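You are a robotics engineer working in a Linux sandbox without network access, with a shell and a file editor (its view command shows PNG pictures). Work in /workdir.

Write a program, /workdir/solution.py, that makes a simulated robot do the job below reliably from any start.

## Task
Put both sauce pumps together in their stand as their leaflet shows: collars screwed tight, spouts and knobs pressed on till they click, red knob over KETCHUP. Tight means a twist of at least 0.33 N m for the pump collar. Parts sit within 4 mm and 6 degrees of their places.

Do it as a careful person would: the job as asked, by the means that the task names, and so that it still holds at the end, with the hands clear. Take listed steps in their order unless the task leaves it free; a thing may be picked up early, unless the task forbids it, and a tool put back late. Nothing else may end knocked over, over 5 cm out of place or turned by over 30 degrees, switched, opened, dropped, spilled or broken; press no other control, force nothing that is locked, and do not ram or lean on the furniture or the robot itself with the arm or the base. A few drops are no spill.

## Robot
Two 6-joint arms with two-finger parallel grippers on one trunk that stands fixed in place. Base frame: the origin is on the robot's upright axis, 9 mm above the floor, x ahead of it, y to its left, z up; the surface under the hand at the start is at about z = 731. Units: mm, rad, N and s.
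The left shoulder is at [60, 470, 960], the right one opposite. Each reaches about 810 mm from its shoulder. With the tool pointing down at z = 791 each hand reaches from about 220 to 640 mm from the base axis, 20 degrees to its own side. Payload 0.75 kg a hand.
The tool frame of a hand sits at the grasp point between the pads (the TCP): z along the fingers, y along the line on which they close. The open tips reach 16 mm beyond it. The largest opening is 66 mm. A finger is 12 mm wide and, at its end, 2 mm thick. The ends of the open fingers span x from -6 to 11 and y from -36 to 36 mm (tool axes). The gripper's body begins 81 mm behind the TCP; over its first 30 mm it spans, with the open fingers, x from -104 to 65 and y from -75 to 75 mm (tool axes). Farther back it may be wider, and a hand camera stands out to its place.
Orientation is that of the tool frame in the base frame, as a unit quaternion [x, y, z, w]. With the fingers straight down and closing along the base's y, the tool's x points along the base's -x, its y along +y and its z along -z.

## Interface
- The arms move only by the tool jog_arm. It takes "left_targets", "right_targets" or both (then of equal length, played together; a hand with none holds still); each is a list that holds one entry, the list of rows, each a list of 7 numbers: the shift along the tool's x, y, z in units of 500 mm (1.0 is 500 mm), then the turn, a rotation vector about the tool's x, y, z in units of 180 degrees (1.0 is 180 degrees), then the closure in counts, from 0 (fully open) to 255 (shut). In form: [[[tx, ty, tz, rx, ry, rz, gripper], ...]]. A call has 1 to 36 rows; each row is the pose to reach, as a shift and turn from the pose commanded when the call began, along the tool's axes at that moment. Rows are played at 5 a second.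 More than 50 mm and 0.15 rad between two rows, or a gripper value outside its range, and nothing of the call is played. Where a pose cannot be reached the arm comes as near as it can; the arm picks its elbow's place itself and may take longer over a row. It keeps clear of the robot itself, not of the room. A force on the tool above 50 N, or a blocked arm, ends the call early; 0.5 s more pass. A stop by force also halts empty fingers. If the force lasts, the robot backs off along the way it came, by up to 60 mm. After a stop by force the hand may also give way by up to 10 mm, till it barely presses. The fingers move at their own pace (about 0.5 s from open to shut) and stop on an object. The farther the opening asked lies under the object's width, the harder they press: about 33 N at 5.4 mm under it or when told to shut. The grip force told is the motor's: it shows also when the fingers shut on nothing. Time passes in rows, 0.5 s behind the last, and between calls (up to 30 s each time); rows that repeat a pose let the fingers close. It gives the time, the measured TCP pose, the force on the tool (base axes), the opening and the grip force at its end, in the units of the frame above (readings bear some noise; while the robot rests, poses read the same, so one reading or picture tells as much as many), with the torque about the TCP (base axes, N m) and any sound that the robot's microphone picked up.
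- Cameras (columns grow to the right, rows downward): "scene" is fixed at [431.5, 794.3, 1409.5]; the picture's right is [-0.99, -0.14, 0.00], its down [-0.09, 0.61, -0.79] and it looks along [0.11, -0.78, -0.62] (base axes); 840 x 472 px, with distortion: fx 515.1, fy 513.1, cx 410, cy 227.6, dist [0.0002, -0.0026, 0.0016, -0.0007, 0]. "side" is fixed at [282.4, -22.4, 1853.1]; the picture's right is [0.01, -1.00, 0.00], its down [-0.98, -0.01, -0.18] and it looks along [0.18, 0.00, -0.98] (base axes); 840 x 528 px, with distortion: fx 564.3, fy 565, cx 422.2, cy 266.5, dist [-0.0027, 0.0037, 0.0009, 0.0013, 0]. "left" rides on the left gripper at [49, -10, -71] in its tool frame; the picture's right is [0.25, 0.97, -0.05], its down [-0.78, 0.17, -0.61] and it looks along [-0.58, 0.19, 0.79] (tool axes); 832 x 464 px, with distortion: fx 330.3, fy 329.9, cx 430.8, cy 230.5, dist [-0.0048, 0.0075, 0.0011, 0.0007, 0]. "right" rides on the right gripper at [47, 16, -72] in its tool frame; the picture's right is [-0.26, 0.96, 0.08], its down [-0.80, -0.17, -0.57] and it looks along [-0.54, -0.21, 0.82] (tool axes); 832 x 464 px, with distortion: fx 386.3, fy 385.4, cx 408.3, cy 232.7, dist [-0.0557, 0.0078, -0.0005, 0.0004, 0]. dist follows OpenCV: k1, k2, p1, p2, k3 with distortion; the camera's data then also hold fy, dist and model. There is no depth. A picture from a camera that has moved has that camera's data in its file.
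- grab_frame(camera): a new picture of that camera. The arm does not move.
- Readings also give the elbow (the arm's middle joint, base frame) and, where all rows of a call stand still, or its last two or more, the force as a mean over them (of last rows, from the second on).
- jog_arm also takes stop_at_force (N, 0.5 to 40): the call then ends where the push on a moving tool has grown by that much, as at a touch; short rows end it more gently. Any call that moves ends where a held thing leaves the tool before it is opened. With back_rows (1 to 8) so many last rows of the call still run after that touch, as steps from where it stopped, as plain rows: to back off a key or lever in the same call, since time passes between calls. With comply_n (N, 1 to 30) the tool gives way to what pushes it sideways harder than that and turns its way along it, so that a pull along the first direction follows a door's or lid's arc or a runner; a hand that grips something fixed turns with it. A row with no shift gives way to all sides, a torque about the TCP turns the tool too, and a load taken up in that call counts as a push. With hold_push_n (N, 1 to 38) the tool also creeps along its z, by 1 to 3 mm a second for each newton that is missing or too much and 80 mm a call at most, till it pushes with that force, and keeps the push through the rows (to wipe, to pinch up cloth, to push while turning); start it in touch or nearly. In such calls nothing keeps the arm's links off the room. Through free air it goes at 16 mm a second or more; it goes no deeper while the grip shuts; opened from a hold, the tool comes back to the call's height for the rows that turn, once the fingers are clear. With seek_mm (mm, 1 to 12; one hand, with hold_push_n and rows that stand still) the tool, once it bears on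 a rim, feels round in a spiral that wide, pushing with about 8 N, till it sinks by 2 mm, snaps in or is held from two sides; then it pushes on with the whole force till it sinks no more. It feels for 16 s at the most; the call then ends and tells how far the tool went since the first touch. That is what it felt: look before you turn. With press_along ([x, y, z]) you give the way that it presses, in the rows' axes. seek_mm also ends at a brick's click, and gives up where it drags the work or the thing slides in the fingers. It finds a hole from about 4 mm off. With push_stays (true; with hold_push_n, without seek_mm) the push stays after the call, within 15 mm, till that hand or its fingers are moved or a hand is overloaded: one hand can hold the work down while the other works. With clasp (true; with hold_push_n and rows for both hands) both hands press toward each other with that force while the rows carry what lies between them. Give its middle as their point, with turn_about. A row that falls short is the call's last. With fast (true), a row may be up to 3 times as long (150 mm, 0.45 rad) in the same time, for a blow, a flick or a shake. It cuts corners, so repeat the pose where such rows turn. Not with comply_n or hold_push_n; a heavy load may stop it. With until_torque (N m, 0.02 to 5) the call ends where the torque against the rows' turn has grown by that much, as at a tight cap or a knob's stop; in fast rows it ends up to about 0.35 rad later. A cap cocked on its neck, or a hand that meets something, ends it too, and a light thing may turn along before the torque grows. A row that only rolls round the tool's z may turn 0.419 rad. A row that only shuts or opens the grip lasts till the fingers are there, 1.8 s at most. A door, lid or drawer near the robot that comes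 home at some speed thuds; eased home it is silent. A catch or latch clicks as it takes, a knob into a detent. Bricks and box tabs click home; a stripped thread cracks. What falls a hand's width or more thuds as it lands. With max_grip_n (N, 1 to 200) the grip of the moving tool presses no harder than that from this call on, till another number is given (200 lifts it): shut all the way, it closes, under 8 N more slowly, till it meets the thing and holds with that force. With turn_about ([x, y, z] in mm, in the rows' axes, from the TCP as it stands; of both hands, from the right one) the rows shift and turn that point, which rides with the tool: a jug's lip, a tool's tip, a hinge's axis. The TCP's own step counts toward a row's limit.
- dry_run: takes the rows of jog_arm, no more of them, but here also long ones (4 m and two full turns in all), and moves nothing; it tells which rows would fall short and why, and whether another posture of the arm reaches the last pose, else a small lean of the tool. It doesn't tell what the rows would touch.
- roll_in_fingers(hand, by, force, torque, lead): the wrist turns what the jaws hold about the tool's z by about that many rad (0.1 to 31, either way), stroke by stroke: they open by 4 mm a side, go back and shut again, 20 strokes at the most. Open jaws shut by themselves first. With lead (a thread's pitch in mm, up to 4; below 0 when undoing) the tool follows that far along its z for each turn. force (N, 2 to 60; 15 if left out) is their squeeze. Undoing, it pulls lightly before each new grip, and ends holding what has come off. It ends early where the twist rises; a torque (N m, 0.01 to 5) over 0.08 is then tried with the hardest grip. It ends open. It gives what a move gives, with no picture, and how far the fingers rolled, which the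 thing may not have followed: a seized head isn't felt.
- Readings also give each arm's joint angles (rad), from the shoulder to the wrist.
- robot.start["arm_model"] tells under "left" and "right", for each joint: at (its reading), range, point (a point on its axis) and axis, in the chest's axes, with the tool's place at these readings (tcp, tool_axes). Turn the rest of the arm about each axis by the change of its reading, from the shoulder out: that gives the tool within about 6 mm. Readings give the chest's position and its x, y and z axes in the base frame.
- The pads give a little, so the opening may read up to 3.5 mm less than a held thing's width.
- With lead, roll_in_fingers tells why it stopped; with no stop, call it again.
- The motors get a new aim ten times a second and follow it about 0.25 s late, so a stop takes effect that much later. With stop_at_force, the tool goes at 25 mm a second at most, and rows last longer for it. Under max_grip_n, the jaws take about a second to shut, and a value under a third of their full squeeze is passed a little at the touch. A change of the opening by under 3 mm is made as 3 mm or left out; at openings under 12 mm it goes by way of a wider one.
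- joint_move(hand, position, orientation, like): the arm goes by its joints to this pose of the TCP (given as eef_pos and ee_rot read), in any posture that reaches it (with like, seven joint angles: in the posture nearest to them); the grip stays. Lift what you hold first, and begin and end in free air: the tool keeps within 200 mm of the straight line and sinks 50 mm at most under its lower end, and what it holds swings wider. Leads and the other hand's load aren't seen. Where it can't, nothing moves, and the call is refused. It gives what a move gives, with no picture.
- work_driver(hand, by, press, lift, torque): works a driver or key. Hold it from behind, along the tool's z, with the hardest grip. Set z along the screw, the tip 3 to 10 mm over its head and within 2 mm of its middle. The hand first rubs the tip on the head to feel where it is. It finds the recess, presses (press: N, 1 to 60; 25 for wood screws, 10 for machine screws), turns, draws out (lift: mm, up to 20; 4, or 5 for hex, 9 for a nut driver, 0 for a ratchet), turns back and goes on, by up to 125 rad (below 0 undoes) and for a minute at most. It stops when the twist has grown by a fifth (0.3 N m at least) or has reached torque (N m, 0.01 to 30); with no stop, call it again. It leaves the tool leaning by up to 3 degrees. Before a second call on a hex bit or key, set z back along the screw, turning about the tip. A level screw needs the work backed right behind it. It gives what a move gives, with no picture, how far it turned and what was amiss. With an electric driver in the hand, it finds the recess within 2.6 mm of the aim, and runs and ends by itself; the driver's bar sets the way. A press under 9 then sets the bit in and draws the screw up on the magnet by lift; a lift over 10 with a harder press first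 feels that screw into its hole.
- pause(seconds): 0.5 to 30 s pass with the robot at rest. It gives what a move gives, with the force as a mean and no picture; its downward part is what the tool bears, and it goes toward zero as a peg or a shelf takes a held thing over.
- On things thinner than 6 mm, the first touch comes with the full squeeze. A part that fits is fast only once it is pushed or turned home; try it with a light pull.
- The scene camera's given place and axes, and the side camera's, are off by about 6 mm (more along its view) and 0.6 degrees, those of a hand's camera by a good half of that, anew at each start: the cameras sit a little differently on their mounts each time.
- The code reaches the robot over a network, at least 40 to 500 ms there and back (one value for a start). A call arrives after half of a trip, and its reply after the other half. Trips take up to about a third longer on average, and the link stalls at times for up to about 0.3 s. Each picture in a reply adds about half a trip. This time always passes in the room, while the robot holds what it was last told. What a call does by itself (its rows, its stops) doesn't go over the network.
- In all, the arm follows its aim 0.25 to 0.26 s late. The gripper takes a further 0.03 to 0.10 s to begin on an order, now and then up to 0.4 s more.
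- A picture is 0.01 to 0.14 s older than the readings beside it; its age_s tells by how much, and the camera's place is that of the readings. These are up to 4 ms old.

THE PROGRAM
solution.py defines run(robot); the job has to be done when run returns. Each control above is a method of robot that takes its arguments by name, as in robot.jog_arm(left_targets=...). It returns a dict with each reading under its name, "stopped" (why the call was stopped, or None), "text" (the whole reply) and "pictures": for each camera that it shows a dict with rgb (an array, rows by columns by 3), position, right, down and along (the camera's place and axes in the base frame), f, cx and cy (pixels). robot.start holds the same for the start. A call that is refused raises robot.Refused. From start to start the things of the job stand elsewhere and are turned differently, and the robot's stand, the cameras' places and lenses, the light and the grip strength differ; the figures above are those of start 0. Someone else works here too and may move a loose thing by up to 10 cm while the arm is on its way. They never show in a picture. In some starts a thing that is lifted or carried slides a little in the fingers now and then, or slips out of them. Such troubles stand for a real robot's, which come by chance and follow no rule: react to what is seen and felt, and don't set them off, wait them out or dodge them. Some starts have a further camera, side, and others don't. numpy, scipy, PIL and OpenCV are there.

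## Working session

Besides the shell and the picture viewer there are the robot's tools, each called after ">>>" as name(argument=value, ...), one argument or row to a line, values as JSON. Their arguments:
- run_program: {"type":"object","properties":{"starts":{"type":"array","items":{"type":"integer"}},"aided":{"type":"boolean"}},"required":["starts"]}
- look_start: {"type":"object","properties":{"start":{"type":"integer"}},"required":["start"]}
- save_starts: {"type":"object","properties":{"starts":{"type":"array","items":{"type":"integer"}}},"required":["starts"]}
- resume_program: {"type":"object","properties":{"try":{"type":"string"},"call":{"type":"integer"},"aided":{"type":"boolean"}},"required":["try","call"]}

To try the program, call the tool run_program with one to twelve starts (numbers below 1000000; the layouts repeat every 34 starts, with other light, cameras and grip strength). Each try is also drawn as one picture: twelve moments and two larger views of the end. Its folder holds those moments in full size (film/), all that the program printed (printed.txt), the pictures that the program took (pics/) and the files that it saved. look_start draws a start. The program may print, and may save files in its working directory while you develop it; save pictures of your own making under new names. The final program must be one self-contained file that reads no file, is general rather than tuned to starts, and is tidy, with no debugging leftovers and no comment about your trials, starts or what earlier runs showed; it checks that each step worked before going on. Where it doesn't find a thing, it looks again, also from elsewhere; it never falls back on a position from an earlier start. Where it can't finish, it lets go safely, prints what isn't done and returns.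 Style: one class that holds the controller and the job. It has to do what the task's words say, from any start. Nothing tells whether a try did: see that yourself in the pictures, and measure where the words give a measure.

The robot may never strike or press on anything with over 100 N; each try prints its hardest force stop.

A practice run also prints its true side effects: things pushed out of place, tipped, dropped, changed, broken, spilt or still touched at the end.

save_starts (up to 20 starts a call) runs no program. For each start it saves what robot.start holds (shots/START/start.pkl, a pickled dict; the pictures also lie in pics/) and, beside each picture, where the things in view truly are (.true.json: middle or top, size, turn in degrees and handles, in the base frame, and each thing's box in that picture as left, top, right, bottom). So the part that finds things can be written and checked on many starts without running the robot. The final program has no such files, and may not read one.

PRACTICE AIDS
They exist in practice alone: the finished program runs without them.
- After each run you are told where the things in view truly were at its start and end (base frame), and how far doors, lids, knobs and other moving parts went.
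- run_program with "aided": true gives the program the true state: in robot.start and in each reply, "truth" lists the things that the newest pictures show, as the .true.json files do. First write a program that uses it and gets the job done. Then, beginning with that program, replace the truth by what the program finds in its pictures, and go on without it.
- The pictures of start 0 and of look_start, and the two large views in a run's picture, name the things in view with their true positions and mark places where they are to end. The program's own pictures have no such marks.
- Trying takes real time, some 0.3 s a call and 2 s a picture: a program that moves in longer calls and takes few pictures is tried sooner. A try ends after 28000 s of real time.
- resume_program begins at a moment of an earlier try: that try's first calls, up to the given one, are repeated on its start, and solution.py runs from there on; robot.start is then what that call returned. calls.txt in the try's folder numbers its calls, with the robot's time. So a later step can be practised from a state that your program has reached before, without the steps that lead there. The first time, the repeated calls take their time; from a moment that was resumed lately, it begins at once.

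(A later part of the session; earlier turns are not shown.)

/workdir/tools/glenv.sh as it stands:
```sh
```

```bash
cd /workdir && . tools/env.sh; sed -n 1,290p code/h_job.py
```

```text
    # ---------------------------------------------------------------------------------------------- finding

    def find_stand(self, pictures):
        """Places the stand by the pictures, then each camera by the stand."""
        tops = []
        for picture in pictures.values():
            view, C = develop(self.net, picture), camera_pose(picture)
            rays = rays_through(view, *np.nonzero((view.labels == L.rim) | (view.labels == L.well))) @ C[:3, :3].T
            points = C[:3, 3] + rays * (830 - C[2, 3]) / rays[:, 2:]
            tops.append(points[self.random.random(len(rays)) < (norm(points - C[:3, 3]) / view.focal / 2) ** 2])
        tops = np.concatenate(tops)
        tops = tops[norm(tops[:, :2]) < 900]
        if len(tops) < 50:
            return False
        self.mat.T = pose(at=np.median(tops, 0) - 80 * Z)
        self.loosen(self.mat, (.03, .03, 5, 20, 20, 10))
        return any([self.take_in({name: pictures[name]}) for name in sorted(pictures, reverse=True)])

    def look_from(self, arms, point, rise, nearest):
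        """Takes a view of a point with the first of some hands that can get one."""
        for arm in arms:
            if self.watch(arm, point, rise=rise, nearest=nearest):
                return self.look(arm.hand)

    def look_round(self, arm):
        """Takes views of a hand's side of the table, and behind the stand once it is known what stands in the way."""
        for x, y, z in ((-170, 70, 30), (10, 190, 30), (-160, 300, 30), (-20, 380, 30), (85, 50, 8))[:4 + self.surveyed]:
            self.look_from([arm], apply(self.mat.T, (x, y * SIDE[arm.hand], z)), 35 + z, 160 + 4 * z)

    def survey(self):
        """Finds the stand and all the parts."""
        if not self.find_stand(self.pictures(*self.cameras)):
            for arm in self.arms:
                self.drive(arm, joint_line([self.angles(arm), self.angles(arm) - [0, .1, 0, 0, .1, 0]]))
            raise RuntimeError("the stand is not to be seen")
        for arm in self.arms:
            self.look_round(arm)
        for kind in sorted(KINDS.values(), key=lambda kind: -kind.shape.radius):
            for _ in kind.bays:
                self.find(self.add_part(kind, np.zeros(6)), self.views)
        self.ketchup = max((1, -1), key=lambda side: self.redness(self.stand, L.ketchup, side))
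        self.surveyed = True
        return True

    def seek(self, part):
        """Looks for a part round its last place, all over the table and closely at each hint; tells whether it plainly shows."""
        def by_distance(T):
            return sorted(self.arms, key=lambda arm: norm(self.in_world(self.mat, T)[:3, 3] - arm.shoulder))

        def fit_near(T, distance=160 + 1.3 * part.kind.shape.radius):
            (near, far), point = by_distance(T), apply(self.in_world(self.mat, T), part.kind.shape.middle)
            self.look_from([near, far], point, 65, distance)
            if self.find(part, self.views[-1:]):
                point = apply(self.pose_of(part), part.kind.shape.middle)
                self.look_from([far, near], point, 40, 160 + part.kind.shape.radius)
                self.find(part, self.views[-2:])
            return part.fit

        was, part.known, part.doubted, self.views = part.T, False, False, []
        self.look(*(name for name in self.cameras if name not in HANDS))
        if fit_near(was, 300) > PLAIN:
            return True
        for arm in [None] + by_distance(was):
            if arm:
                self.look_round(arm)
            if self.find(part, self.views) > PLAIN:
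                return fit_near(part.T) > PLAIN or self.find(part, self.views) > PLAIN
            part.known = False
            hints = [poses[0] for poses in self.guesses(part.kind, self.views) if len(poses)]
            if any(fit_near(T) for T in hints[:2]):
                return part.fit > PLAIN
        return self.find(part, self.views) > PLAIN

    # --------------------------------------------------------------------------------------------- handling

    def surround(self, arm, part, holds, number):
        """Brings the fingers round a part for one of its grips; gives the tool's pose."""
        jaws = holds.jaws[[number]]
        planned = self.holds(arm, part, self.pose_of(part)[None], self.grips_of(holds)[[number]], jaws, 35)[1][0, 0]
        part.missed += [planned] * (part.bay is None)
        return self.approach(arm, part, planned, jaws)

    def approach(self, arm, part, planned, jaws):
        """Takes the tool to a planned pose at a part, as corrected by what the hand's camera sees; gives that pose."""
        kind, grip = part.kind, inverse(self.pose_of(part)) @ planned
        (arm.opening, arm.grasp), arm.jaws = jaws[0] * self.scale, jaws
        self.make_room(arm, self.reach(arm, planned[None], np.zeros(6))[0])
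        self.travel(arm, self.reach(arm, backed(planned, 45), np.zeros(6))[0])
        for back in (16, 0):
            if part.bay is None:
                self.lay(part, 1 + back / 8)
            else:
                self.stir(part)
            part.known = self.inspect(part, arm.hand) or part.bay is not None
            tool = nearest_like(kind, self.pose_of(part), planned @ inverse(grip), self.scale) @ grip
            if not part.known or span(tool, planned, 50) > 9:
                if part.bay is None:
                    self.lay(part, 2)
                    part.known = part.known and part.flat
                raise RuntimeError(f"the {kind.name} has moved")
            free = np.isfinite(self.crowding(tool[None], jaws, self.obstacles(part), np.interp(part.misses, [1, 3], [1, 1.6]))[0])
            if not (free and self.close_in(arm, backed(tool, back), 1.3 + back / 12)):
                raise RuntimeError(f"the way to the {kind.name} is blocked")
        return tool

    def pick(self, arm, part, number):
        """Takes a part with one of its grips and lifts it."""
        tool = self.surround(arm, part, part.kind.holds, number)
        slip = gap(np.eye(4), inverse(self.pose_of(arm.tool)) @ tool) * [0, 1, 0, 1, 0, 1]
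        self.open_to(arm, 0)
        arm.held, arm.tries, part.parent = part, 0, arm.tool
        part.T = nudged(np.eye(4), slip) @ inverse(self.grips_of(part.kind.holds)[number])
        self.loosen(part, (1.3, 4, 1.3, 1.3, .6, 1.3))
        self.check_grip(arm)
        self.glide(arm, shifted(tool, 35 * Z))
        self.get_clear(arm, -3)
        self.check_held(arm, arm.hand)

    def grips_well(self, arm):
        return max(arm.grasp - 5, .6) < arm.width < arm.grasp + 3

    def check_grip(self, arm):
        if not self.grips_well(arm):
            raise RuntimeError(f"the {arm.held.kind.name} is not in the grip")

    def check_held(self, arm, *cameras):
        self.check_grip(arm)
        was = inverse(arm.held.T)
        if not self.inspect(arm.held, *cameras) or norm((inverse(arm.held.T) - was)[:3, 3]) > 15:
            raise RuntimeError(f"the {arm.held.kind.name} has slid in the grip")

    def withdraw(self, arm):
        """Opens the hand and draws it back, more flatly than it came if that leaves more room."""
        arm.held, arm.squeeze = None, FULL_SQUEEZE
        self.open_to(arm, max(arm.jaws[0, 0] * self.scale, arm.width + 4))
        ways = {rise: backed(self.pose_of(arm.tool), np.arange(10, 43, 4)[:, None], rise) for rise in (1, .6, .25)}
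        merits = {rise: self.room(way, self.load(arm), self.obstacles(), 5).min() + 2 * rise
                  - 9 * (self.reach(arm, way[-1])[1] < -.05) for rise, way in ways.items()}
        self.robot.say("rise", max(merits, key=merits.get), np.array(list(merits.values())))
        self.glide(arm, ways[max(merits, key=merits.get)][-1])

    def get_clear(self, arm, wanted):
        """Draws a hand back, or straight up if it holds a part, until it has the room that is wanted."""
        here = self.pose_of(arm.tool)
        ways = np.array([shifted(here, by * Z) if arm.held else backed(here, by / 2) for by in range(0, 101, 20)])
        room = self.room(ways, self.load(arm), self.obstacles(), 40).min(0).clip(None, wanted)
        best = (room - 99 * (self.reach(arm, ways)[1] < -.05)).argmax()
        if best:
            self.glide(arm, ways[best])

    def carry(self, arm, places, height):
        """Takes the held part to so many mm over the best of some places; gives its pose there and the arm's postures."""
        part = arm.held
        costs, tools = self.holds(arm, part, places, inverse(part.T)[None], arm.jaws, height, lenient=True)
        if not np.isfinite(costs.min()):
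            raise RuntimeError(f"the {part.kind.name} sits badly in the hand")
        may_roll = (places[:, 2, 2] < .9) & (part.kind.turns == ROUND)
        tool = tools[(costs[:, 0] + 10 * may_roll).argmin(), 0]
        postures = self.reach(arm, shifted(tool, np.outer([height, height / 2, 0], Z)), np.zeros(6))[0]
        self.make_room(arm, postures)
        self.travel(arm, postures[0])
        self.blur(part, SLIDING)
        self.check_grip(arm)
        return tool @ part.T, postures

    def set_down(self, arm, spots):
        """Lays the held part down on the best of some spots; the hand rises out of the way of a part that is to topple."""
        part, kind = arm.held, arm.held.kind
        spot = self.carry(arm, spots, 26)[0]
        if kind.name == "spout" and spot[2, 2] > .9:
            holder = self.landmarks[4 if self.in_frame(self.mat, spot)[1, 3] > 0 else 9]
            self.lower_in(arm, Record(kind=kind, bay=0, host=holder, T=self.in_frame(self.mat, spot)))
        else:
            self.inspect(part, arm.hand)
            self.close_in(arm, nearest_like(kind, spot, self.pose_of(part), self.scale) @ inverse(part.T), 2, 6)
        self.hang(part, self.mat, (3, 3, 3, 2, 2, 2))
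        self.withdraw(arm)
        if (kind.rests[:, 2, :3] @ spot[2, :3]).max() < .95:
            part.known = False
            return self.glide(arm, shifted(self.pose_of(arm.tool), 1.2 * kind.shape.radius * Z), 7)
        part.known = self.inspect(part, arm.hand) and arm.tries < 3
        self.lay(part, 1)

    def recover(self):
        """After trouble, lets go of what the hands do not hold well and draws them out of tight places."""
        self.troubled = True
        for arm in self.arms:
            part, here = arm.held, self.pose_of(arm.tool)
            if part and not self.grips_well(arm):
                if arm.width > 1.2 and here[2, 3] > self.mat.T[2, 3] + 25 and self.inspect(part, arm.hand):
                    arm.grasp = arm.width
                else:
                    self.hang(part, self.mat, np.zeros(6))
                    part.T, part.known, arm.held = shifted(part.T, -part.T[2, 3] * Z), False, None
            if arm.opening == 0 and not arm.held:
                self.withdraw(arm)
            else:
                self.get_clear(arm, 8)

    # ------------------------------------------------------------------------------------------- assembling

    def berth(self, kind, bay):
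        """Where a kind of part belongs in a bay: the part that takes it, and its pose there."""
        return Record(kind=kind, bay=bay, host=self.seated.get((kind.host, bay), self.stand), T=pose(at=kind.seat * [1, bay, 1]))

    def over(self, berth, height=0):
        """The pose of a part on its way in, so many mm over its berth.

        High up, a collar goes by the top of the plunger. The grate leans, to leave room for a finger at the stand's wall.
        """
        kind, aside = berth.kind, np.zeros(3)
        T = self.in_world(berth.host, shifted(berth.T, kind.mouth * Z))
        T = pose(aligning(T[:3, 2], self.mat.T[:3, 2]) @ T[:3, :3], T[:3, 3])
        if kind.name == "collar":
            top = self.in_world(self.seated["plunger", berth.bay], pose(at=73 * Z))
            aside = (inverse(T) @ top)[:3, 3] * [1, 1, 0] * np.interp(height, [24, 34], [0, 1])
        T = T @ pose(at=aside + (height - kind.mouth) * self.scale * Z)
        return T @ swung(np.eye(4), about(Y, -20 * DEG), -21.5 * self.scale * X) if kind.name == "grate" else T

    def stir(self, frame):
        """Allows for the play of a seated part and of those that it sits in."""
        while frame is not self.mat:
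            rocking = .1 * (frame.parent is not self.mat)
            self.blur(frame, (rocking, rocking, .5, .5, .5, rocking))
            frame = frame.parent

    def onlookers(self, arm, point, postures, rise=30):
        """The cameras for an arm's work at a point: its own, and the other hand's if that can be brought to bear."""
        watched = norm(point - arm.other.shoulder) < 900 and self.watch(arm.other, point, postures, rise)
        return [arm.hand, arm.other.hand] if watched else [arm.hand]

    def lower_in(self, arm, berth):
        """Lines the held part up over a berth and lowers it in, a push fit only into the mouth; gives the cameras used.

        A single camera judges distance poorly, so further attempts then aim nearer to it and farther from it.
        """
        part, kind, tight = arm.held, berth.kind, berth.bay and berth.kind.force

        def goal(height):
            return nearest_like(kind, shifted(self.over(berth, height), aside), planned @ part.T, self.scale)

        def tool_at(height):
            return goal(height) @ inverse(part.T)

        def miss(height):
            return gap(self.pose_of(part), goal(height))[3:]

        def has_entered(height):
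            self.blur(part, SLIDING)
            self.check_held(arm, *cameras)
            return apply(self.pose_of(part) - goal(height), kind.shape.V[kind.shape.V[:, 2] < 2])[:, 2].max() < 3.3

        def coax(height):
            self.wiggle(arm, shifted(self.pose_of(arm.tool), miss(height).clip(-5, 5)))
            if tight and miss(height)[2] < -1.5:
                self.press(arm, shifted(self.pose_of(arm.tool), miss(height)), kind.force)

        def enter(mouth, attempt):
            sight = unit((self.pose_of(part) - self.pose_of(self.cameras[arm.hand]))[:3, 3] * [1, 1, 0])
            aside[:] = sight * ((0, -4, 4)[attempt] * (len(cameras) == 1) + (kind.name == "grate"))
            for _ in range(3):
                self.close_in(arm, tool_at(mouth + 4), 1)
                held_up = miss(mouth + 4)[2] < -8
                self.check_held(arm, *cameras)
                if held_up and miss(mouth + 4)[2] < -8:
                    raise RuntimeError(f"something lies in the way of the {kind.name}")
                if norm(miss(mouth + 4)[:2]) < 1.2:
                    break
            height = max(mouth - 7, kind.drop)
            self.glide(arm, tool_at(height), 3)
            if miss(height)[2] > -3.5 and (kind.name == "ball" or mouth < 11 and attempt or has_entered(height)):
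                return True
            coax(height)
            return has_entered(height)

        def sink(height):
            for wiggles in range(3):
                if wiggles:
                    self.wiggle(arm, tool_at(height + max(-miss(height)[2] - 5, 0)))
                if self.close_in(arm, tool_at(height), 2, 7):
                    break
            if norm(miss(height)[:2]) > 5:
                raise RuntimeError(f"the {kind.name} is pushed aside")

        place, postures = self.carry(arm, self.over(berth, kind.drop)[None], kind.mouth - kind.drop + 14)
        planned, aside = place @ inverse(part.T), np.zeros(3)
        cameras = self.onlookers(arm, self.over(berth, kind.mouth)[:3, 3], postures, 30 if berth.bay else 55)
        self.stir(berth.host)
        self.check_held(arm, *cameras)
        for mouth in (kind.mouth - 23, 22.3) if kind.name == "collar" else (kind.mouth,):
```

```bash
cd /workdir && . tools/env.sh; sed -n 290,560p code/h_job.py
```

```text
        for mouth in (kind.mouth - 23, 22.3) if kind.name == "collar" else (kind.mouth,):
            if not any(enter(mouth, attempt) for attempt in range(3)):
                raise RuntimeError(f"the {kind.name} does not go in")
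        if not tight:
            for height in [mouth - 20] * (mouth - kind.drop > 40) + [kind.drop]:
                sink(height)
        return cameras

    def insert(self, arm, berth):
        """Puts the held part in; a push fit is pressed at least hard enough to stay."""
        part, kind = arm.held, berth.kind
        part.clicks = self.clicks
        cameras = self.lower_in(arm, berth)
        way, arm.held = gap(self.pose_of(part), self.over(berth, kind.drop))[3:], None
        self.seat(part, berth, self.in_frame(berth.host, self.pose_of(part)))
        self.loosen(part, (1.5, 1.5, 2, 1, 1, 3))
        tool = self.point_ahead(arm, part, cameras)
        part.T = shifted(berth.T, kind.drop * Z * (kind.proud > 3))
        self.loosen(part, (2, 2, 3, 1, 1, 3))
        if kind.force:
            self.press(arm, shifted(tool, way), kind.force)
        self.set_upright(arm, part, cameras)
        self.withdraw(arm)
        self.blur(part, (0, 0, 0, 0, 0, 4 * (kind.name == "plunger")))
        self.check_seat(part, *cameras)

    def point_ahead(self, arm, part, cameras):
        """Turns a spout that the hand holds in its socket to the front; gives the tool's pose that also sets it upright."""
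        tool = self.pose_of(arm.tool)
        for _ in range(3 * (part.kind.name == "spout")):
            self.blur(part, (1.5, 1.5, 4, .3, .3, .5))
            self.inspect(part, *cameras)
            W = self.pose_of(part)
            off = np.mean([heading(self.in_frame(frame, W)) for frame in (part.parent, self.stand)])
            righting = about(Z, -off) @ aligning(W[:3, 2], self.pose_of(part.parent)[:3, 2])
            tool = swung(self.pose_of(arm.tool), righting, apply(W, 7 * Z))
            self.robot.say("point_ahead", round(off / DEG, 1), gap(np.eye(4), part.T)[:2] / DEG, part.fit)
            if abs(off) < 1.5 * DEG:
                break
            self.glide(arm, tool, 2)
            part.T = pose(at=part.T[:3, 3])
        return tool

    def set_upright(self, arm, part, cameras):
        """Draws the rod of a plunger over the middle of its barrel, while a push keeps the barrel from tipping."""
        tool, aside = self.pose_of(arm.tool), np.zeros(3)
        for _ in range(4 * (part.kind.name == "plunger")):
            self.stir(part.parent)
            self.blur(part, (2, 2, 0, .3, .3, 2))
            self.inspect(part, *cameras)
            lean = (self.pose_of(part) - self.mat.T)[:3, 2]
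            self.robot.say("set_upright", lean / DEG, part.fit)
            if norm(lean) < 2 * DEG:
                break
            aside = np.clip(aside - 52 * lean, -8, 8)
            for force in (14, 0):
                self.glide(arm, shifted(tool, aside), 2, -force * Z)

    def seat(self, part, berth, T):
        part.T, part.parent, part.bay, part.known = T, berth.host, berth.bay, True
        self.seated[berth.kind.name, berth.bay] = part

    def pose_in(self, berth, part):
        """The pose of a part in the host of a berth, if it lies there; else None.

        An upright plunger that seems to cut through the wall of the barrel can only be in its bore.
        """
        kind = berth.kind
        T = nearest_like(kind, self.in_frame(berth.host, self.pose_of(part)), berth.T)
        if kind.name == "plunger" and T[2, 2] > .95 and 3 < norm(T[:2, 3]) < 18:
            T = pose(at=T[2, 3] * Z)
        level = pose(at=min(kind.mouth, 2 * kind.shape.middle[2]) * Z * (not kind.pushes))
        miss = gap(berth.T @ level, T @ level)
        self.robot.say("pose_in", kind.name, miss / ([DEG] * 3 + [1] * 3), part.fit)
        straight = norm(miss[:2]) < (16 if kind.proud > 3 else 4) * DEG and abs(miss[2]) < (20 if kind.proud > 3 else 6) * DEG
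        return T if straight and norm(miss[3:5]) < (3.4 if kind.name == "pan" else 4.5) and -6 < miss[5] < kind.proud else None

    def check_seat(self, part, *cameras):
        """Makes sure that a part lies in its berth; what is hidden in the barrel must not show anywhere near."""
        kind, berth = part.kind, self.berth(part.kind, part.bay)
        self.stir(berth.host)
        shows = self.inspect(part, *cameras)
        if kind.name in HIDDEN:
            astray = (self.find(part, self.views[-len(cameras):]) > PLAIN
                      and norm((self.pose_of(part) - self.over(berth, kind.mouth))[:3, 3]) < 150)
            T = self.pose_in(berth, part) if astray else berth.T
        else:
            T = self.pose_in(berth, part) if shows or self.find(part, self.views[-len(cameras):]) else None
        if T is None:
            self.hang(part, self.mat, (2, 2, 2, 1, 1, 1))
            self.seated.pop((kind.name, part.bay)).bay = None
            raise RuntimeError(f"the {kind.name} is not in its place")
        part.T, part.parent, part.known = T, berth.host, True
        part.home = {"plunger": T[2, 3] - kind.seat[2] < 2, "collar": False}.get(kind.name, not kind.pushes or self.clicks > part.clicks)

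    def keep_track(self, part, camera):
        """Looks at a seated part, and follows it if it plainly shows close by instead."""
        self.inspect(part, camera)
        host, was, belief = part.parent, self.pose_of(part), self.belief()
        if part.fit is None or part.fit > PLAIN:
            return
        if self.find(part, self.views[-1:]) > PLAIN and norm((self.pose_of(part) - was)[:3, 3]) < 45:
            self.hang(part, host, (2, 2, 2, 1, 1, 1))
        else:
            self.believe(belief)
            part.parent, part.known = host, True

    def press(self, arm, home, most):
        """Pushes the tool down to a pose, harder whenever it is held up, until a click is heard or the push is at its most."""
        def height():
            return (self.pose_of(arm.tool) - home)[2, 3]

        clicks, force = self.clicks, 3
        while self.clicks == clicks and height() > 0 and force <= most:
            was = height()
            self.glide(arm, shifted(home, (was - 3) * Z), 3, -force * Z)
            force += 4 * (was - height() < 2)
        easing = np.outer(np.r_[force - 8:0:-5, 0, 0], -Z)
        self.drive(arm, self.trace(arm, [shifted(home, height() * Z)] * len(easing)), easing)

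    def push_home(self, part):
        """Presses a push fit that has been put in: a plunger down on its spring, the others until they click."""
        kind, pushes = part.kind, part.kind.pushes
        places = np.array([self.pose_of(part), self.over(self.berth(kind, part.bay), -5)])
        costs = [self.holds(arm, part, places, self.grips_of(pushes), pushes.jaws, 35)[0] for arm in self.arms]
        costs = [(now + then.clip(None, 30)) / 2 + pushes.costs for now, then in costs]
        if not np.isfinite(np.min(costs)):
            raise RuntimeError(f"the {kind.name} cannot be reached")
        hand, number = np.unravel_index(np.argmin(costs), np.shape(costs))
        arm = self.arms[hand]
        tool, cameras = self.surround(arm, part, pushes, number), [arm.hand]
        if kind.name == "spout":
            cameras = self.onlookers(arm, self.pose_of(part)[:3, 3] + 30 * Z, self.reach(arm, np.array([tool, backed(tool, 42)]))[0])
        self.open_to(arm, 0)
        if arm.grasp and not self.grips_well(arm):
            raise RuntimeError(f"the {kind.name} is not in the grip")
        tool = self.point_ahead(arm, part, cameras)
        proud = part.T[2, 3] - kind.seat[2]
        self.press(arm, shifted(tool, -(proud + 8) * Z), 43)
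        if kind.name == "plunger":
            part.T = shifted(part.T, max((self.pose_of(arm.tool) - tool)[2, 3], -proud) * Z)
        self.set_upright(arm, part, cameras)
        self.withdraw(arm)
        self.loosen(part, (2, 2, 2, .7, .7, 3))
        self.check_seat(part, *cameras)

    def widest_swing(self, collar):
        """The arm, the grip and the first and last azimuth of the widest swing round a collar's axis."""
        axis, found = pose(at=self.over(self.berth(collar.kind, collar.bay), 4)[:3, 3]), []
        for arm, (tips, *_) in itertools.product(self.arms, grips((0, 0, 15), 0, tilts=range(20, 91, 5), beyond=10, play=0)):
            grip = stretched(tips, self.scale) @ pose(at=-TIPS)
            azimuths = np.arctan2(*(axis[:3, 3] - arm.shoulder)[1::-1]) + np.arange(70, -71, -4) * DEG
            tools = axis @ pose(about(Z, azimuths)) @ grip
            q, margin = self.reach(arm, tools, BENT)
            room = self.room(shifted(tools, -4 * Z), hand_balls(58 * self.scale), self.obstacles(collar), 9).min(0)
            ends = np.flatnonzero(np.diff(np.r_[False, (margin > .02) & (q[:, 4] > .27) & (room > 2), False]))
            found += [(b - a + q[a:b, 4].min(), Record(arm=arm, grip=grip, first=azimuths[a], last=azimuths[b - 1]))
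                      for a, b in ends.reshape(-1, 2) if b - a > 4]
        if not found:
            raise RuntimeError("the collar cannot be reached")
        return max(found, key=lambda swing: swing[0])[1]

    def screw(self, collar):
        """Turns a collar down, stroke by stroke, until it is tight.

        It is run down with so light a grip that the fingers slide at the thread's end, before the stand would turn along.
        When it resists or sinks no more, the full grip turns it by small steps and the twist is read after each.
        The hand bears down all the while, as the lid lies loose on its jar.
        """
        swing, pivot, lid = self.widest_swing(collar), self.pose_of(collar)[:3, 3], collar.parent
        arm, first, last, berth = swing.arm, swing.first, swing.last, self.berth(lid.kind, lid.bay)

        def tool_at(azimuth):
            return pose(about(Z, azimuth), pivot) @ swing.grip

        def height():
            return collar.T[2, 3] - collar.kind.seat[2]

        def shut(squeeze):
            if arm.opening:
                self.drive(arm, [self.angles(arm)])
                arm.squeeze = squeeze
                self.open_to(arm, 0)

        def sweep(start, end, squeeze=0):
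            tools = tool_at(start + (end - start) * eased(abs(end - start) / .115))
            if squeeze:
                shut(squeeze)
                sunk = min((self.pose_of(arm.tool) - tools[0])[2, 3], 0)
                self.drive(arm, self.trace(arm, shifted(tools, sunk * Z)), -.3 * min(squeeze, 20) * Z)
                self.robot.say("sweep", round((end - start) / DEG), squeeze, round(sunk, 1), arm.moment[2], arm.force, arm.width, gap(tool_at(end), self.pose_of(arm.tool))[2:] / ([DEG] + [1] * 3))
            else:
                arm.opening, arm.squeeze = 58 * self.scale, FULL_SQUEEZE
                self.drive(arm, self.trace(arm, tools))
            return arm.moment[2]

        def wrench(start):
            twists = []
            while start > last and len(twists) < 12:
                twists.append(sweep(start, start - 2.5 * DEG, FULL_SQUEEZE))
                start -= 2.5 * DEG
                runs_free = len(twists) > 2 and max(twists[-4:]) < .22
                if runs_free or twists[-1] > VERY_TIGHT or sum(twist > TIGHT for twist in twists) > 3:
                    break
            return start, max(twists) > VERY_TIGHT or sum(twist > TIGHT for twist in twists) > 1

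        def put_lid_back():
            move = self.over(berth) @ inverse(self.pose_of(lid))
            pivot[:], start = self.pose_of(collar)[:3, 3], np.clip(middle - heading(move) / 2, last, first)
            sweep(first, start)
            shut(FULL_SQUEEZE)
            tool, lid.T = move @ self.pose_of(arm.tool), berth.T
            self.loosen(lid, (2, 2, 3, 2, 2, 3))
            self.close_in(arm, shifted(tool, (lid.kind.mouth + 2) * Z), 1.3, 5)
            self.wiggle(arm, shifted(tool, -4 * Z))
            self.open_to(arm, 58 * self.scale)
            self.keep_track(lid, arm.hand)
            pivot[:] = self.pose_of(collar)[:3, 3]
            sweep(start + heading(move), first)

        arm.opening, arm.jaws = 58 * self.scale, np.array([[58, 48.6]])
        middle = np.clip(np.arctan2(*(pivot - arm.shoulder)[1::-1]), last + 15 * DEG, first - 10 * DEG)
        self.make_room(arm, self.reach(arm, tool_at(np.linspace(first, last, 5)), BENT)[0])
        self.travel(arm, self.reach(arm, backed(tool_at(middle), 30), BENT)[0])
        self.look(arm.hand)
        pivot, azimuth, turned, heights, stalled, tight = self.pose_of(collar)[:3, 3], middle, 0, {}, False, False
        self.close_in(arm, tool_at(middle), 1.3)
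        while turned < 10 * np.pi and not tight:
            heights[turned] = height()
            if height() < 2.2:
                first, last = min(first, middle + 36 * DEG), max(last, middle - 30 * DEG)
            sweep(azimuth, first)
            if lid.fit is not None and lid.fit < PLAIN:
                self.keep_track(lid, arm.hand)
            if self.pose_in(berth, lid) is None:
                put_lid_back()
            twist = sweep(first, last, 24 if stalled else 20 if height() > 4 else 12)
            azimuth, turned = last, turned + first - last
            strain = twist + norm(gap(tool_at(last), self.pose_of(arm.tool))[3:5]) / 30
            self.stir(lid)
            self.loosen(collar, (1, 1, 0, .5, .5, 1.2))
            self.look(arm.hand)
            pivot[2] = self.pose_of(collar)[2, 3]
            stalled = any(turned - then > 2.5 and was - height() < .45 for then, was in heights.items())
            self.robot.say("collar", round(turned / 2 / np.pi, 2), collar.T[:3, 3] - collar.kind.seat, self.pose_of(collar)[:3, 3] - pivot, collar.fit, lid.fit, "stand", self.stand.T[:2, 3], round(heading(self.stand.T) / DEG, 1))
            if height() < 3 and (stalled or strain > .17 + .06 * height()):
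                sweep(last, middle + 10 * DEG)
                azimuth, tight = wrench(middle + 10 * DEG)
        self.withdraw(arm)
        self.loosen(self.stand, (0, 0, 2, 3, 3, 0), .5)
        self.loosen(collar, (1.5, 1.5, 0, .7, .7, 2))
        self.check_seat(collar, arm.hand)
        collar.home = tight and height() < 3 and self.pose_in(berth, lid) is not None

    def choose(self, berth):
        """The loose part for a berth: one that already lies on it, else the one on its side, or the knob in its colour.

        A ball or spring that was lost right over the barrel and shows nowhere has fallen in.
        """
        def distance(part):
            return norm((self.pose_of(part) - self.over(berth))[:2, 3])

        def merit(part):
            if berth.kind.name == "knob":
                return (part.red if part.known else .3) * berth.bay * self.ketchup
            return part.known, distance(part) < 50, part.T[1, 3] * berth.bay

        parts = self.loose(berth.kind.name)
        for part in parts:
            if not part.known:
                may_be_in = berth.kind.name in HIDDEN and distance(part) < 12
```

```bash
cd /workdir && . tools/env.sh; sed -n 560,900p code/h_job.py; cat code/z_end.py
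```

```text
                may_be_in = berth.kind.name in HIDDEN and distance(part) < 12
                if not self.seek(part) and may_be_in:
                    part.T, part.known = self.in_frame(self.mat, self.over(berth)), True
        part = max(parts, key=merit)
        if not part.known or any(other.picks and not other.known for other in parts):
            raise RuntimeError(f"the {berth.kind.name} is not to be seen")
        return part

    def neighbour(self, part, poses, within):
        """The other loose part that comes nearest to a part at some poses, if within so many mm."""
        others = [other for other in self.parts[1:] if other.parent is self.mat and other.known and other is not part
                  and other.misses < 2 and other.picks < 5]
        gaps = [self.clearance(part, poses, [(other.shape, self.pose_of(other), self.scale)], within) for other in others]
        return others[np.argmin(gaps)] if min(gaps, default=within) < within else None

    def in_the_way(self, part, berth):
        return self.neighbour(part, np.array([self.over(berth, height) for height in (0, berth.kind.mouth)]), 8)

    def hindrance(self, part, goals, cost):
        """A loose part, if any, without which it costs far less to take a part to one of some poses."""
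        other = self.neighbour(part, np.r_[self.pose_of(part)[None], goals[:1]], 70)
        if not other:
            return None
        other.known = False
        found = other if self.plan(part, goals, 6).cost < min(cost - 15, 60) else self.hindrance(part, goals, cost)
        other.known = True
        return found

    def nudge(self, part, points, ways):
        """Pushes a part with the shut fingers by the first of some ways, each through a point, that a hand can go."""
        azimuth, tilt, roll, rise = np.mgrid[-120:121:20, 10:51:8, -90:91:20, 0:4:3.5].reshape(4, -1)
        leans = pose(tool_axes(azimuth * DEG, tilt * DEG) @ about(Z, roll * DEG), np.outer(rise, Z)) @ pose(at=-TIPS)
        shut = np.zeros((len(leans), 2))
        for point, way in zip(points, ways * [1, 1, 0]):
            short = np.full(len(leans), 150.)
            for _ in range(15):
                tools = shifted(leans, point - np.outer(short, unit(way)))
                room = self.room(tools, hand_balls(0), [(part.shape, self.pose_of(part), self.scale)], 30).min(0)
                short -= room - 2
            way = way + 2 * unit(way)
            costs = ([self.strain(arm, tools, 35) for arm in self.arms] + np.where(short > 0, short / 2 + rise, np.inf)
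                     + self.crowding(tools, shut, self.obstacles(), lenient=True)
                     + self.crowding(shifted(tools, way), shut, self.obstacles(part)))
            if np.isfinite(costs.min()):
                hand, number = np.unravel_index(costs.argmin(), costs.shape)
                self.push_along(self.arms[hand], self.approach(self.arms[hand], part, tools[number], shut[:1]), way)
                part.known = False
                return True
        return False

    def push_along(self, arm, tool, way):
        """Moves the tool on against a light load, but not against a jam, and then draws it back."""
        lag = np.zeros(3)
        for share in np.linspace(0, 1, int(norm(way) / 15) + 2)[1:].repeat(2):
            if norm(lag) < 10:
                lag = self.glide(arm, shifted(tool, share * way + lag), 3)[3:]
        self.glide(arm, backed(shifted(self.pose_of(arm.tool), -3 * unit(way)), 42))

    def edge_in(self, part):
        """Nudges a grate that lies on the rim of its pan toward its place, first by its sides and then by its ends.

        If it is hooked over a wall, or if that has not helped, it is pushed out lengthwise so that a hand can take its end.
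        """
        home = self.in_world(self.seated["pan", 0], pose(at=part.kind.seat))
        W = nearest_like(part.kind, self.pose_of(part), home)
        faces, aside = np.array([X, X, -X, -X, Y, -Y]), np.outer([45, -45, 45, -45, 0, 0], Y)
        points, outward = (faces * (21.5, 94.5, 0) + aside + 11 * Z) * self.scale, faces @ W[:3, :3].T
        out = (apply(W - home, (points + aside) * [1, 1, 0]) * outward * [1, 1, 0]).sum(1)
        urge = np.r_[out[:4] + 99 * (out[:4] > 2.5), out[4:] * (out[:4].max() < 6)]
        if part.misses > 5 or abs(out[:2].mean()) > 5:
            urge, out = np.repeat([0, 9], [4, 2]) * (-38 < out) * (out < 0), out + 50
        worst = [k for k in np.argsort(-urge) if urge[k] > 1.5]
        return self.nudge(part, apply(W, points[worst]), -outward[worst] * out[worst, None])

    def shove(self, part):
        """Nudges a part that no grip can take toward more room, and rather toward the robot and away from the stand."""
        W, length = self.pose_of(part), 20 + part.kind.shape.radius / 3
        ways = about(Z, np.arange(12) * 30 * DEG) @ self.mat.T[:3, 0]
        things = [thing for thing in self.obstacles(part) if thing[0] != "ground"]
        room = [sum(self.clearance(part, shifted(W, share * length * way + 4 * Z)[None], things, 40)
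                    for share in (.3, .6, 1, 2)) for way in ways]
        wish = 10 * (unit((W - self.mat.T)[:3, 3]) - X)
        best = np.argsort(self.random.normal(0, min(10 * part.misses - 18, 40), len(ways)) - ways @ wish - room)[:7]
        return self.nudge(part, [apply(W, part.kind.shape.middle)] * len(best), ways[best] * length)

    def take(self, part, goals):
        """Picks a part up with the grip that suits its way to one of some poses, or else what hinders that."""
        part.picks, part.misses = part.picks + 1, part.misses + 1
        plan, tipped = self.plan(part, goals, 2 + 2 * part.picks), None
        other = plan.cost > 30 and self.hindrance(part, goals, plan.cost)
        if other:
            return self.take(other, self.spots(other))
        if not np.isfinite(plan.cost) and part.T[2, 2] < .6:
            tipped = self.spots(part, tipped=True)
            plan = self.plan(part, tipped, 99)
        on_pan = part.shape == "grate" and part.T[2, 2] > .9 and (np.abs(part.T[:2, 3] - TRAY_X * X[:2]) < (18, 90)).all()
        if plan.cost > 18 and on_pan and ("pan", 0) in self.seated and self.edge_in(part):
            return None
        if (part.misses % 5 == 0 or part.misses > 1 and not np.isfinite(plan.cost)) and self.shove(part):
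            return None
        if not np.isfinite(plan.cost):
            part.known = False
            raise RuntimeError(f"the {part.kind.name} cannot be reached")
        plan.arm.spots = tipped if plan.spot is None else plan.spot[None]
        widths = part.kind.holds.jaws[:, 1]
        part.shunned += (part.misses > 1) * 3 * ((widths == widths[plan.grip]) + self.random.random(len(widths)))
        self.pick(plan.arm, part, plan.grip)
        part.misses, part.missed, part.shunned = 0, [], 0

    def fetch(self, berth):
        """Picks up the part for a berth, unless it turns out to lie there; first, what lies in the way."""
        part, kind = self.choose(berth), berth.kind
        T, part.clicks, self.wanted = self.pose_in(berth, part), self.clicks, part
        if T is not None:
            part.home = kind.proud < 3
            return self.seat(part, berth, T)
        for other in self.parts[1:]:
            if self.troubled and other.doubted and other.bay is None and other is not part:
                self.seek(other)
        self.troubled = False
        other = self.in_the_way(part, berth) or part.misses > 2 and self.neighbour(part, self.pose_of(part)[None], 35)
        return self.take(other, self.spots(other)) if other else self.take(part, self.over(berth, kind.drop)[None])

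    def loose(self, name):
        return [part for part in self.parts if part.shape == name and part.bay is None]

    def free_ball(self):
        """One step toward getting a ball out from behind the stand, where no hand reaches; tells whether none is there.

        It is nudged along with the foot of a barrel, which can be done only until the lids are on.
        """
        arm = max(self.arms, key=lambda arm: bool(arm.held))
        for part in self.loose("ball") + self.loose("barrel"):
            if not part.known:
                self.persist(3, self.seek, part)
        ball = next((ball for ball in self.loose("ball") if ball.known and ball.T[0, 3] > 55 and abs(ball.T[1, 3]) < 128), None)
        if arm.held and (not ball or arm.held.shape != "barrel" or arm.spots is not None or arm.tries > 2):
            arm.tries += 1
            return self.set_down(arm, self.spots(arm.held) if arm.spots is None or arm.tries > 2 else arm.spots)
        if not ball:
            return True
        way = unit((np.array([85, np.copysign(170, ball.T[1, 3]), 0]) - ball.T[:3, 3]) * [1, 1, 0])
        start, end = (self.in_world(self.mat, pose(at=np.maximum(ball.T[:3, 3] + by * way, (78, -999, 5.5)))) for by in (-32, 5))
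        if not arm.held:
            return self.take(min(self.loose("barrel"), key=lambda part: (part.misses, norm(part.T[:3, 3] - ball.T[:3, 3]))), start[None])
        arm.tries += 1
        place, postures = self.carry(arm, start[None], 45)
        cameras = self.onlookers(arm, self.pose_of(ball)[:3, 3] + 8 * Z, postures, 40)
        self.check_held(arm, *cameras)
        tool = nearest_like(arm.held.kind, place, self.pose_of(arm.held)) @ inverse(arm.held.T)
        self.close_in(arm, tool, 1.5, 7)
        self.glide(arm, shifted(tool, (end - start)[:3, 3]), 2.5)
        self.glide(arm, shifted(tool, 45 * Z))
        arm.tries = 0
        self.look(*self.cameras)
        self.find(ball, self.views[-len(self.cameras):])
        return False

    def advance(self, berth):
        """One step toward having a part home in a berth, from the state that things are in; tells whether it is home."""
        kind, key = berth.kind, (berth.kind.name, berth.bay)
        part, place = self.seated.get(key), self.over(berth, kind.mouth)[:3, 3]
        arm = min(self.arms, key=lambda arm: (not arm.held, norm(place - arm.shoulder)))
        if arm.held:
            arm.tries += 1
            if arm.tries > 2 or arm.held is not self.wanted or self.in_the_way(arm.held, berth):
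                self.set_down(arm, self.spots(arm.held))
            elif arm.spots is None:
                self.insert(arm, berth)
            else:
                self.set_down(arm, arm.spots)
        elif not part:
            self.fetch(berth)
        elif kind.name == "collar":
            self.screw(part)
        elif kind.pushes and self.clicks == part.clicks:
            self.push_home(part)
        elif self.watch(arm, place, rise=50):
            self.check_seat(part, arm.hand)
        return key in self.seated and self.seated[key].home

    def leave(self):
        """Lays down what the hands still hold and takes them clear."""
        for arm in self.arms:
            if arm.held:
                self.set_down(arm, self.spots(arm.held))
            self.park(arm)
        return True

    def persist(self, times, step, *arguments):
        """Repeats a step until it tells that it is done, clearing up after each trouble, unless the same one keeps coming."""
        troubles, met = (RuntimeError, ValueError, IndexError, self.robot.Refused), []
        for _ in range(times):
            try:
                if step(*arguments):
                    return True
            except troubles as trouble:
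                print("Trouble:", str(trouble)[:80])
                with contextlib.suppress(*troubles):
                    self.recover()
                met.append(str(trouble))
                if met.count(met[-1]) > 9:
                    break
        return False

    def steps(self):
        """The kinds of part and their bays, in the leaflet's order."""
        return [(kind, bay) for kind in KINDS.values() for bay in sorted(kind.bays, key=lambda bay: bay * self.mat.T[1, 3])]

    def put_in(self, kind, bay):
        if kind.name == "lid" and len(self.loose("lid")) == 2:
            self.persist(24, self.free_ball)
        return self.persist(30, self.advance, self.berth(kind, bay))

    def run(self):
        ready = self.persist(4, self.survey)
        left = list(itertools.dropwhile(lambda step: ready and self.put_in(*step), self.steps()))
        if ready and not self.persist(4, self.leave):
            print("The hands could not be taken clear.")
        print("Not done: " + ", ".join(kind.name for kind, _ in left) if left else "Both pumps are put together.")

def run(robot):
    PumpAssembly(robot).run()
```

```bash
cd /workdir && . tools/env.sh; ls runs/040_start294 | tail -32 | tr '\n' ' '; echo; sed -n 1,80p tools/dev.py; for d in runs/040_*; do echo $d $(tail -1 $d/printed.txt); done
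```

```text
state_0376_pick.pkl state_0376_put_in.pkl state_0388_insert.pkl state_0431_push_home.pkl state_0452_pick.pkl state_0452_put_in.pkl state_0460_insert.pkl state_0494_push_home.pkl state_0524_push_home.pkl state_0526_push_home.pkl state_0526_recover.pkl state_0569_recover.pkl state_0570_pick.pkl state_0578_insert.pkl state_0614_push_home.pkl state_0641_push_home.pkl state_0661_push_home.pkl state_0678_push_home.pkl state_0707_push_home.pkl state_0740_push_home.pkl state_0770_push_home.pkl state_0799_push_home.pkl state_0824_pick.pkl state_0824_put_in.pkl state_0832_insert.pkl state_0854_screw.pkl state_0957_pick.pkl state_0957_put_in.pkl state_0965_insert.pkl state_0994_screw.pkl state_1067_end.pkl trace.txt 
"""Development wrapper: logs calls, looks and states. Options in /workdir/dev.json."""
import sys,os,json,pickle,gzip,time,glob,traceback,shutil,functools,numpy as np
sys.path[:0]=['/workdir/build']
import sol
from sol import *
np.set_printoptions(precision=1,suppress=True,linewidth=170)
def desc(T):z=T[:3,2];return f'{T[:3,3]} t{np.degrees(np.arccos(np.clip(-z[2],-1,1))):.0f} a{np.degrees(np.arctan2(z[1],z[0])):.0f}'
def pdesc(T):return f'{T[:3,3]} tilt {np.degrees(np.arccos(np.clip(T[2,2],-1,1))):.1f} yaw {np.degrees(heading(T)):.1f}'
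def short(v):
    if isinstance(v,Record):
        if hasattr(v,'hand'):return v.hand
        if hasattr(v,'kind'):return f'{v.kind.name}#{getattr(v,"number",v.bay)}'
        if hasattr(v,'name'):return v.name
        if hasattr(v,'number'):return str(v.shape)
        return '{'+' '.join(f'{k}={short(x)}' for k,x in vars(v).items())+'}'
    if isinstance(v,np.ndarray):return desc(v) if v.shape==(4,4) else str(v) if v.size<8 else f'arr{v.shape}'
    if isinstance(v,(tuple,list)):return '('+','.join(short(x) for x in v[:6])+')'
    if isinstance(v,dict):return ','.join(map(str,v))
    if isinstance(v,float):return f'{v:.2f}'
    return str(v)
def save(c,path):
    d={k:v for k,v in vars(c).items() if k not in('robot','net')}
    d['views']=[Record(**{**vars(v),'depth':None}) for v in c.views]
    with gzip.open(path,'wb',1) as f:pickle.dump(d,f)
def load(path,robot=None,cls=None):
    c=object.__new__(cls or PumpAssembly);vars(c).update(pickle.load(gzip.open(path)));c.robot=robot;c.net=sol.load_net()
    if not hasattr(c,'mat'):
        c.mat,c.stand=c.frames[:2];c.mat.shape,c.stand.shape='mat','stand';c.stand.T=np.eye(4);c.landmarks.pop(1);c.stand.kind,c.stand.bay,c.stand.fit=STAND,None,None;c.parts.insert(0,c.stand);c.surveyed=True;c.clicks=0
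        for p in c.seated.values():
            if p.parent is c.mat:p.parent=c.stand
            if p.kind.name in('ball','spring'):p.T=pose(at=KINDS[p.kind.name].seat)
        for a in c.arms:a.squeeze=200;a.last_opening=a.opening
    if not hasattr(c,'moves'):
        c.moves=0
        for v in c.views:v.moves=-1
    for v in c.views:v.depth=np.broadcast_to(1e4,v.labels.shape)
    for a in c.arms:
        if hasattr(a,"release"):a.jaws=np.array([[a.release[0],getattr(a,"grasp",0)]])
    if not hasattr(c,'balances'):c.balances={n:np.eye(3) for n in c.cameras}
    if not hasattr(c,'troubled'):c.troubled=False;c.wanted=c.arms[0].held or c.arms[1].held
    for p in c.parts:
        if not hasattr(p,"flat"):p.flat=True
        if not hasattr(p,"shunned"):p.shunned=0
        if not hasattr(p,"missed"):p.missed=[]
        if not hasattr(p,"red"):p.red=.3
        if not hasattr(p,'misses'):p.misses=0;p.doubted=False
        p.kind=KINDS.get(p.kind.name,STAND)
        if not hasattr(p,'home'):p.home=p.bay is not None;p.picks=p.turned=p.clicks=0
    return c
class Logged:
    def __init__(s,robot,n=0):s.r=robot;s.start=robot.start;s.n=n;s.t=robot.start.get('time',0);s.f=open('trace.txt','w',1);s.depth=0;s.log=open('calls.pkl','wb');s.looks=open('looks.pkl','wb');s.pic={};s.truth=None;s.mark=n;s.began=time.time();s.fits={}
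    def say(s,*a):print(f'{s.n:4} {s.t:6.1f} '+' '*s.depth,*a,file=s.f)
    c=None;plan=None
    def drop(s,k):
        """opens the fingers during a carry, once for each entry of OPT drops"""
        arm=next((a for a in (s.c.arms if s.c else []) if a.held and a.hand+'_targets' in k),None)
        if not arm or arm.opening or arm.held.shape not in OPT.get('drops',[]):return False
        if s.plan is None or s.plan[0] is not arm.held:s.plan=[arm.held,np.random.randint(*OPT.get('rows',(4,42)))]
        rows=k[arm.hand+'_targets'][0];at=s.plan[1];s.plan[1]-=len(rows)
        if at>=len(rows) or at>29:return False
        at=max(at,0);rows=(rows+rows[-1:]*3)[:at+3];g=int(max(255-255*(arm.width+12)/66,0))
        k[arm.hand+'_targets']=[rows[:at]+[r[:6]+[g] for r in rows[at:]]+rows[-1:]*4];OPT['drops'].remove(arm.held.shape);s.plan=None;return True
    def __getattr__(s,name):
        def call(**k):
            if s.n-s.mark>OPT.get('patience',130) or time.time()-s.began>60*OPT.get('minutes',70):raise SystemExit('dev limit')
            fake=name=='jog_arm' and s.drop(k)
            try:r=getattr(s.r,name)(**k)
            except s.r.Refused as e:s.say('REFUSED',name,e);raise
            if fake:r['stopped']='stopped: TEST DROP';s.mark=s.n
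            s.n+=1;s.t=r.get('time',s.t)
            for cam in r.get('pictures') or {}:s.pic[cam]=s.n
            if r.get('truth'):s.truth=r['truth']
            pickle.dump((s.n,name,k,{a:b for a,b in r.items() if a!='pictures'}),s.log);s.log.flush()
            ex=[l for l in r['text'].split('\n') if 'ound' in l and 'round' not in l or 'heard' in l or 'microph' in l]
            if r.get('stopped') or ex:s.say('!!',r.get('stopped'),*ex)
            return r
        return s.r.Refused if name=='Refused' else call
QUIET=set('''keep_track surround set_upright clearance unexplained scatter look_from get_clear loose blur neighbour in_the_way take onlookers point_ahead scale add_part listen add_frame loosen size angles base_of pose_of in_world in_frame hang twists belief believe in_sight fit take_in look ground guesses lay note_pose note play drive reach
 cruise trace room obstacles load apart routes grips_of crowding strain holds spots berth over stir check_grip grips_well advance check_held make_room run pictures persist steps seat pose_in fetch lower_in'''.split())
class Dev(PumpAssembly):
runs/040_start259 calls 989 time 1622 cpu 189 seated 20
runs/040_start266 calls 1189 time 1939 cpu 242 seated 20
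runs/040_start282 calls 1024 time 1821 cpu 194 seated 20
runs/040_start285 calls 901 time 1579 cpu 192 seated 20
runs/040_start286 calls 892 time 1415 cpu 187 seated 20
runs/040_start289 calls 944 time 1678 cpu 182 seated 20
runs/040_start294 calls 1067 time 1724 cpu 194 seated 16
runs/040_start295 calls 913 time 1919 cpu 187 seated 20
runs/040_start296 calls 903 time 1595 cpu 175 seated 20
runs/040_start298 calls 973 time 1716 cpu 184 seated 20
runs/040_start302 calls 840 time 1434 cpu 182 seated 20
runs/040_start331 calls 924 time 1855 cpu 191 seated 20
```

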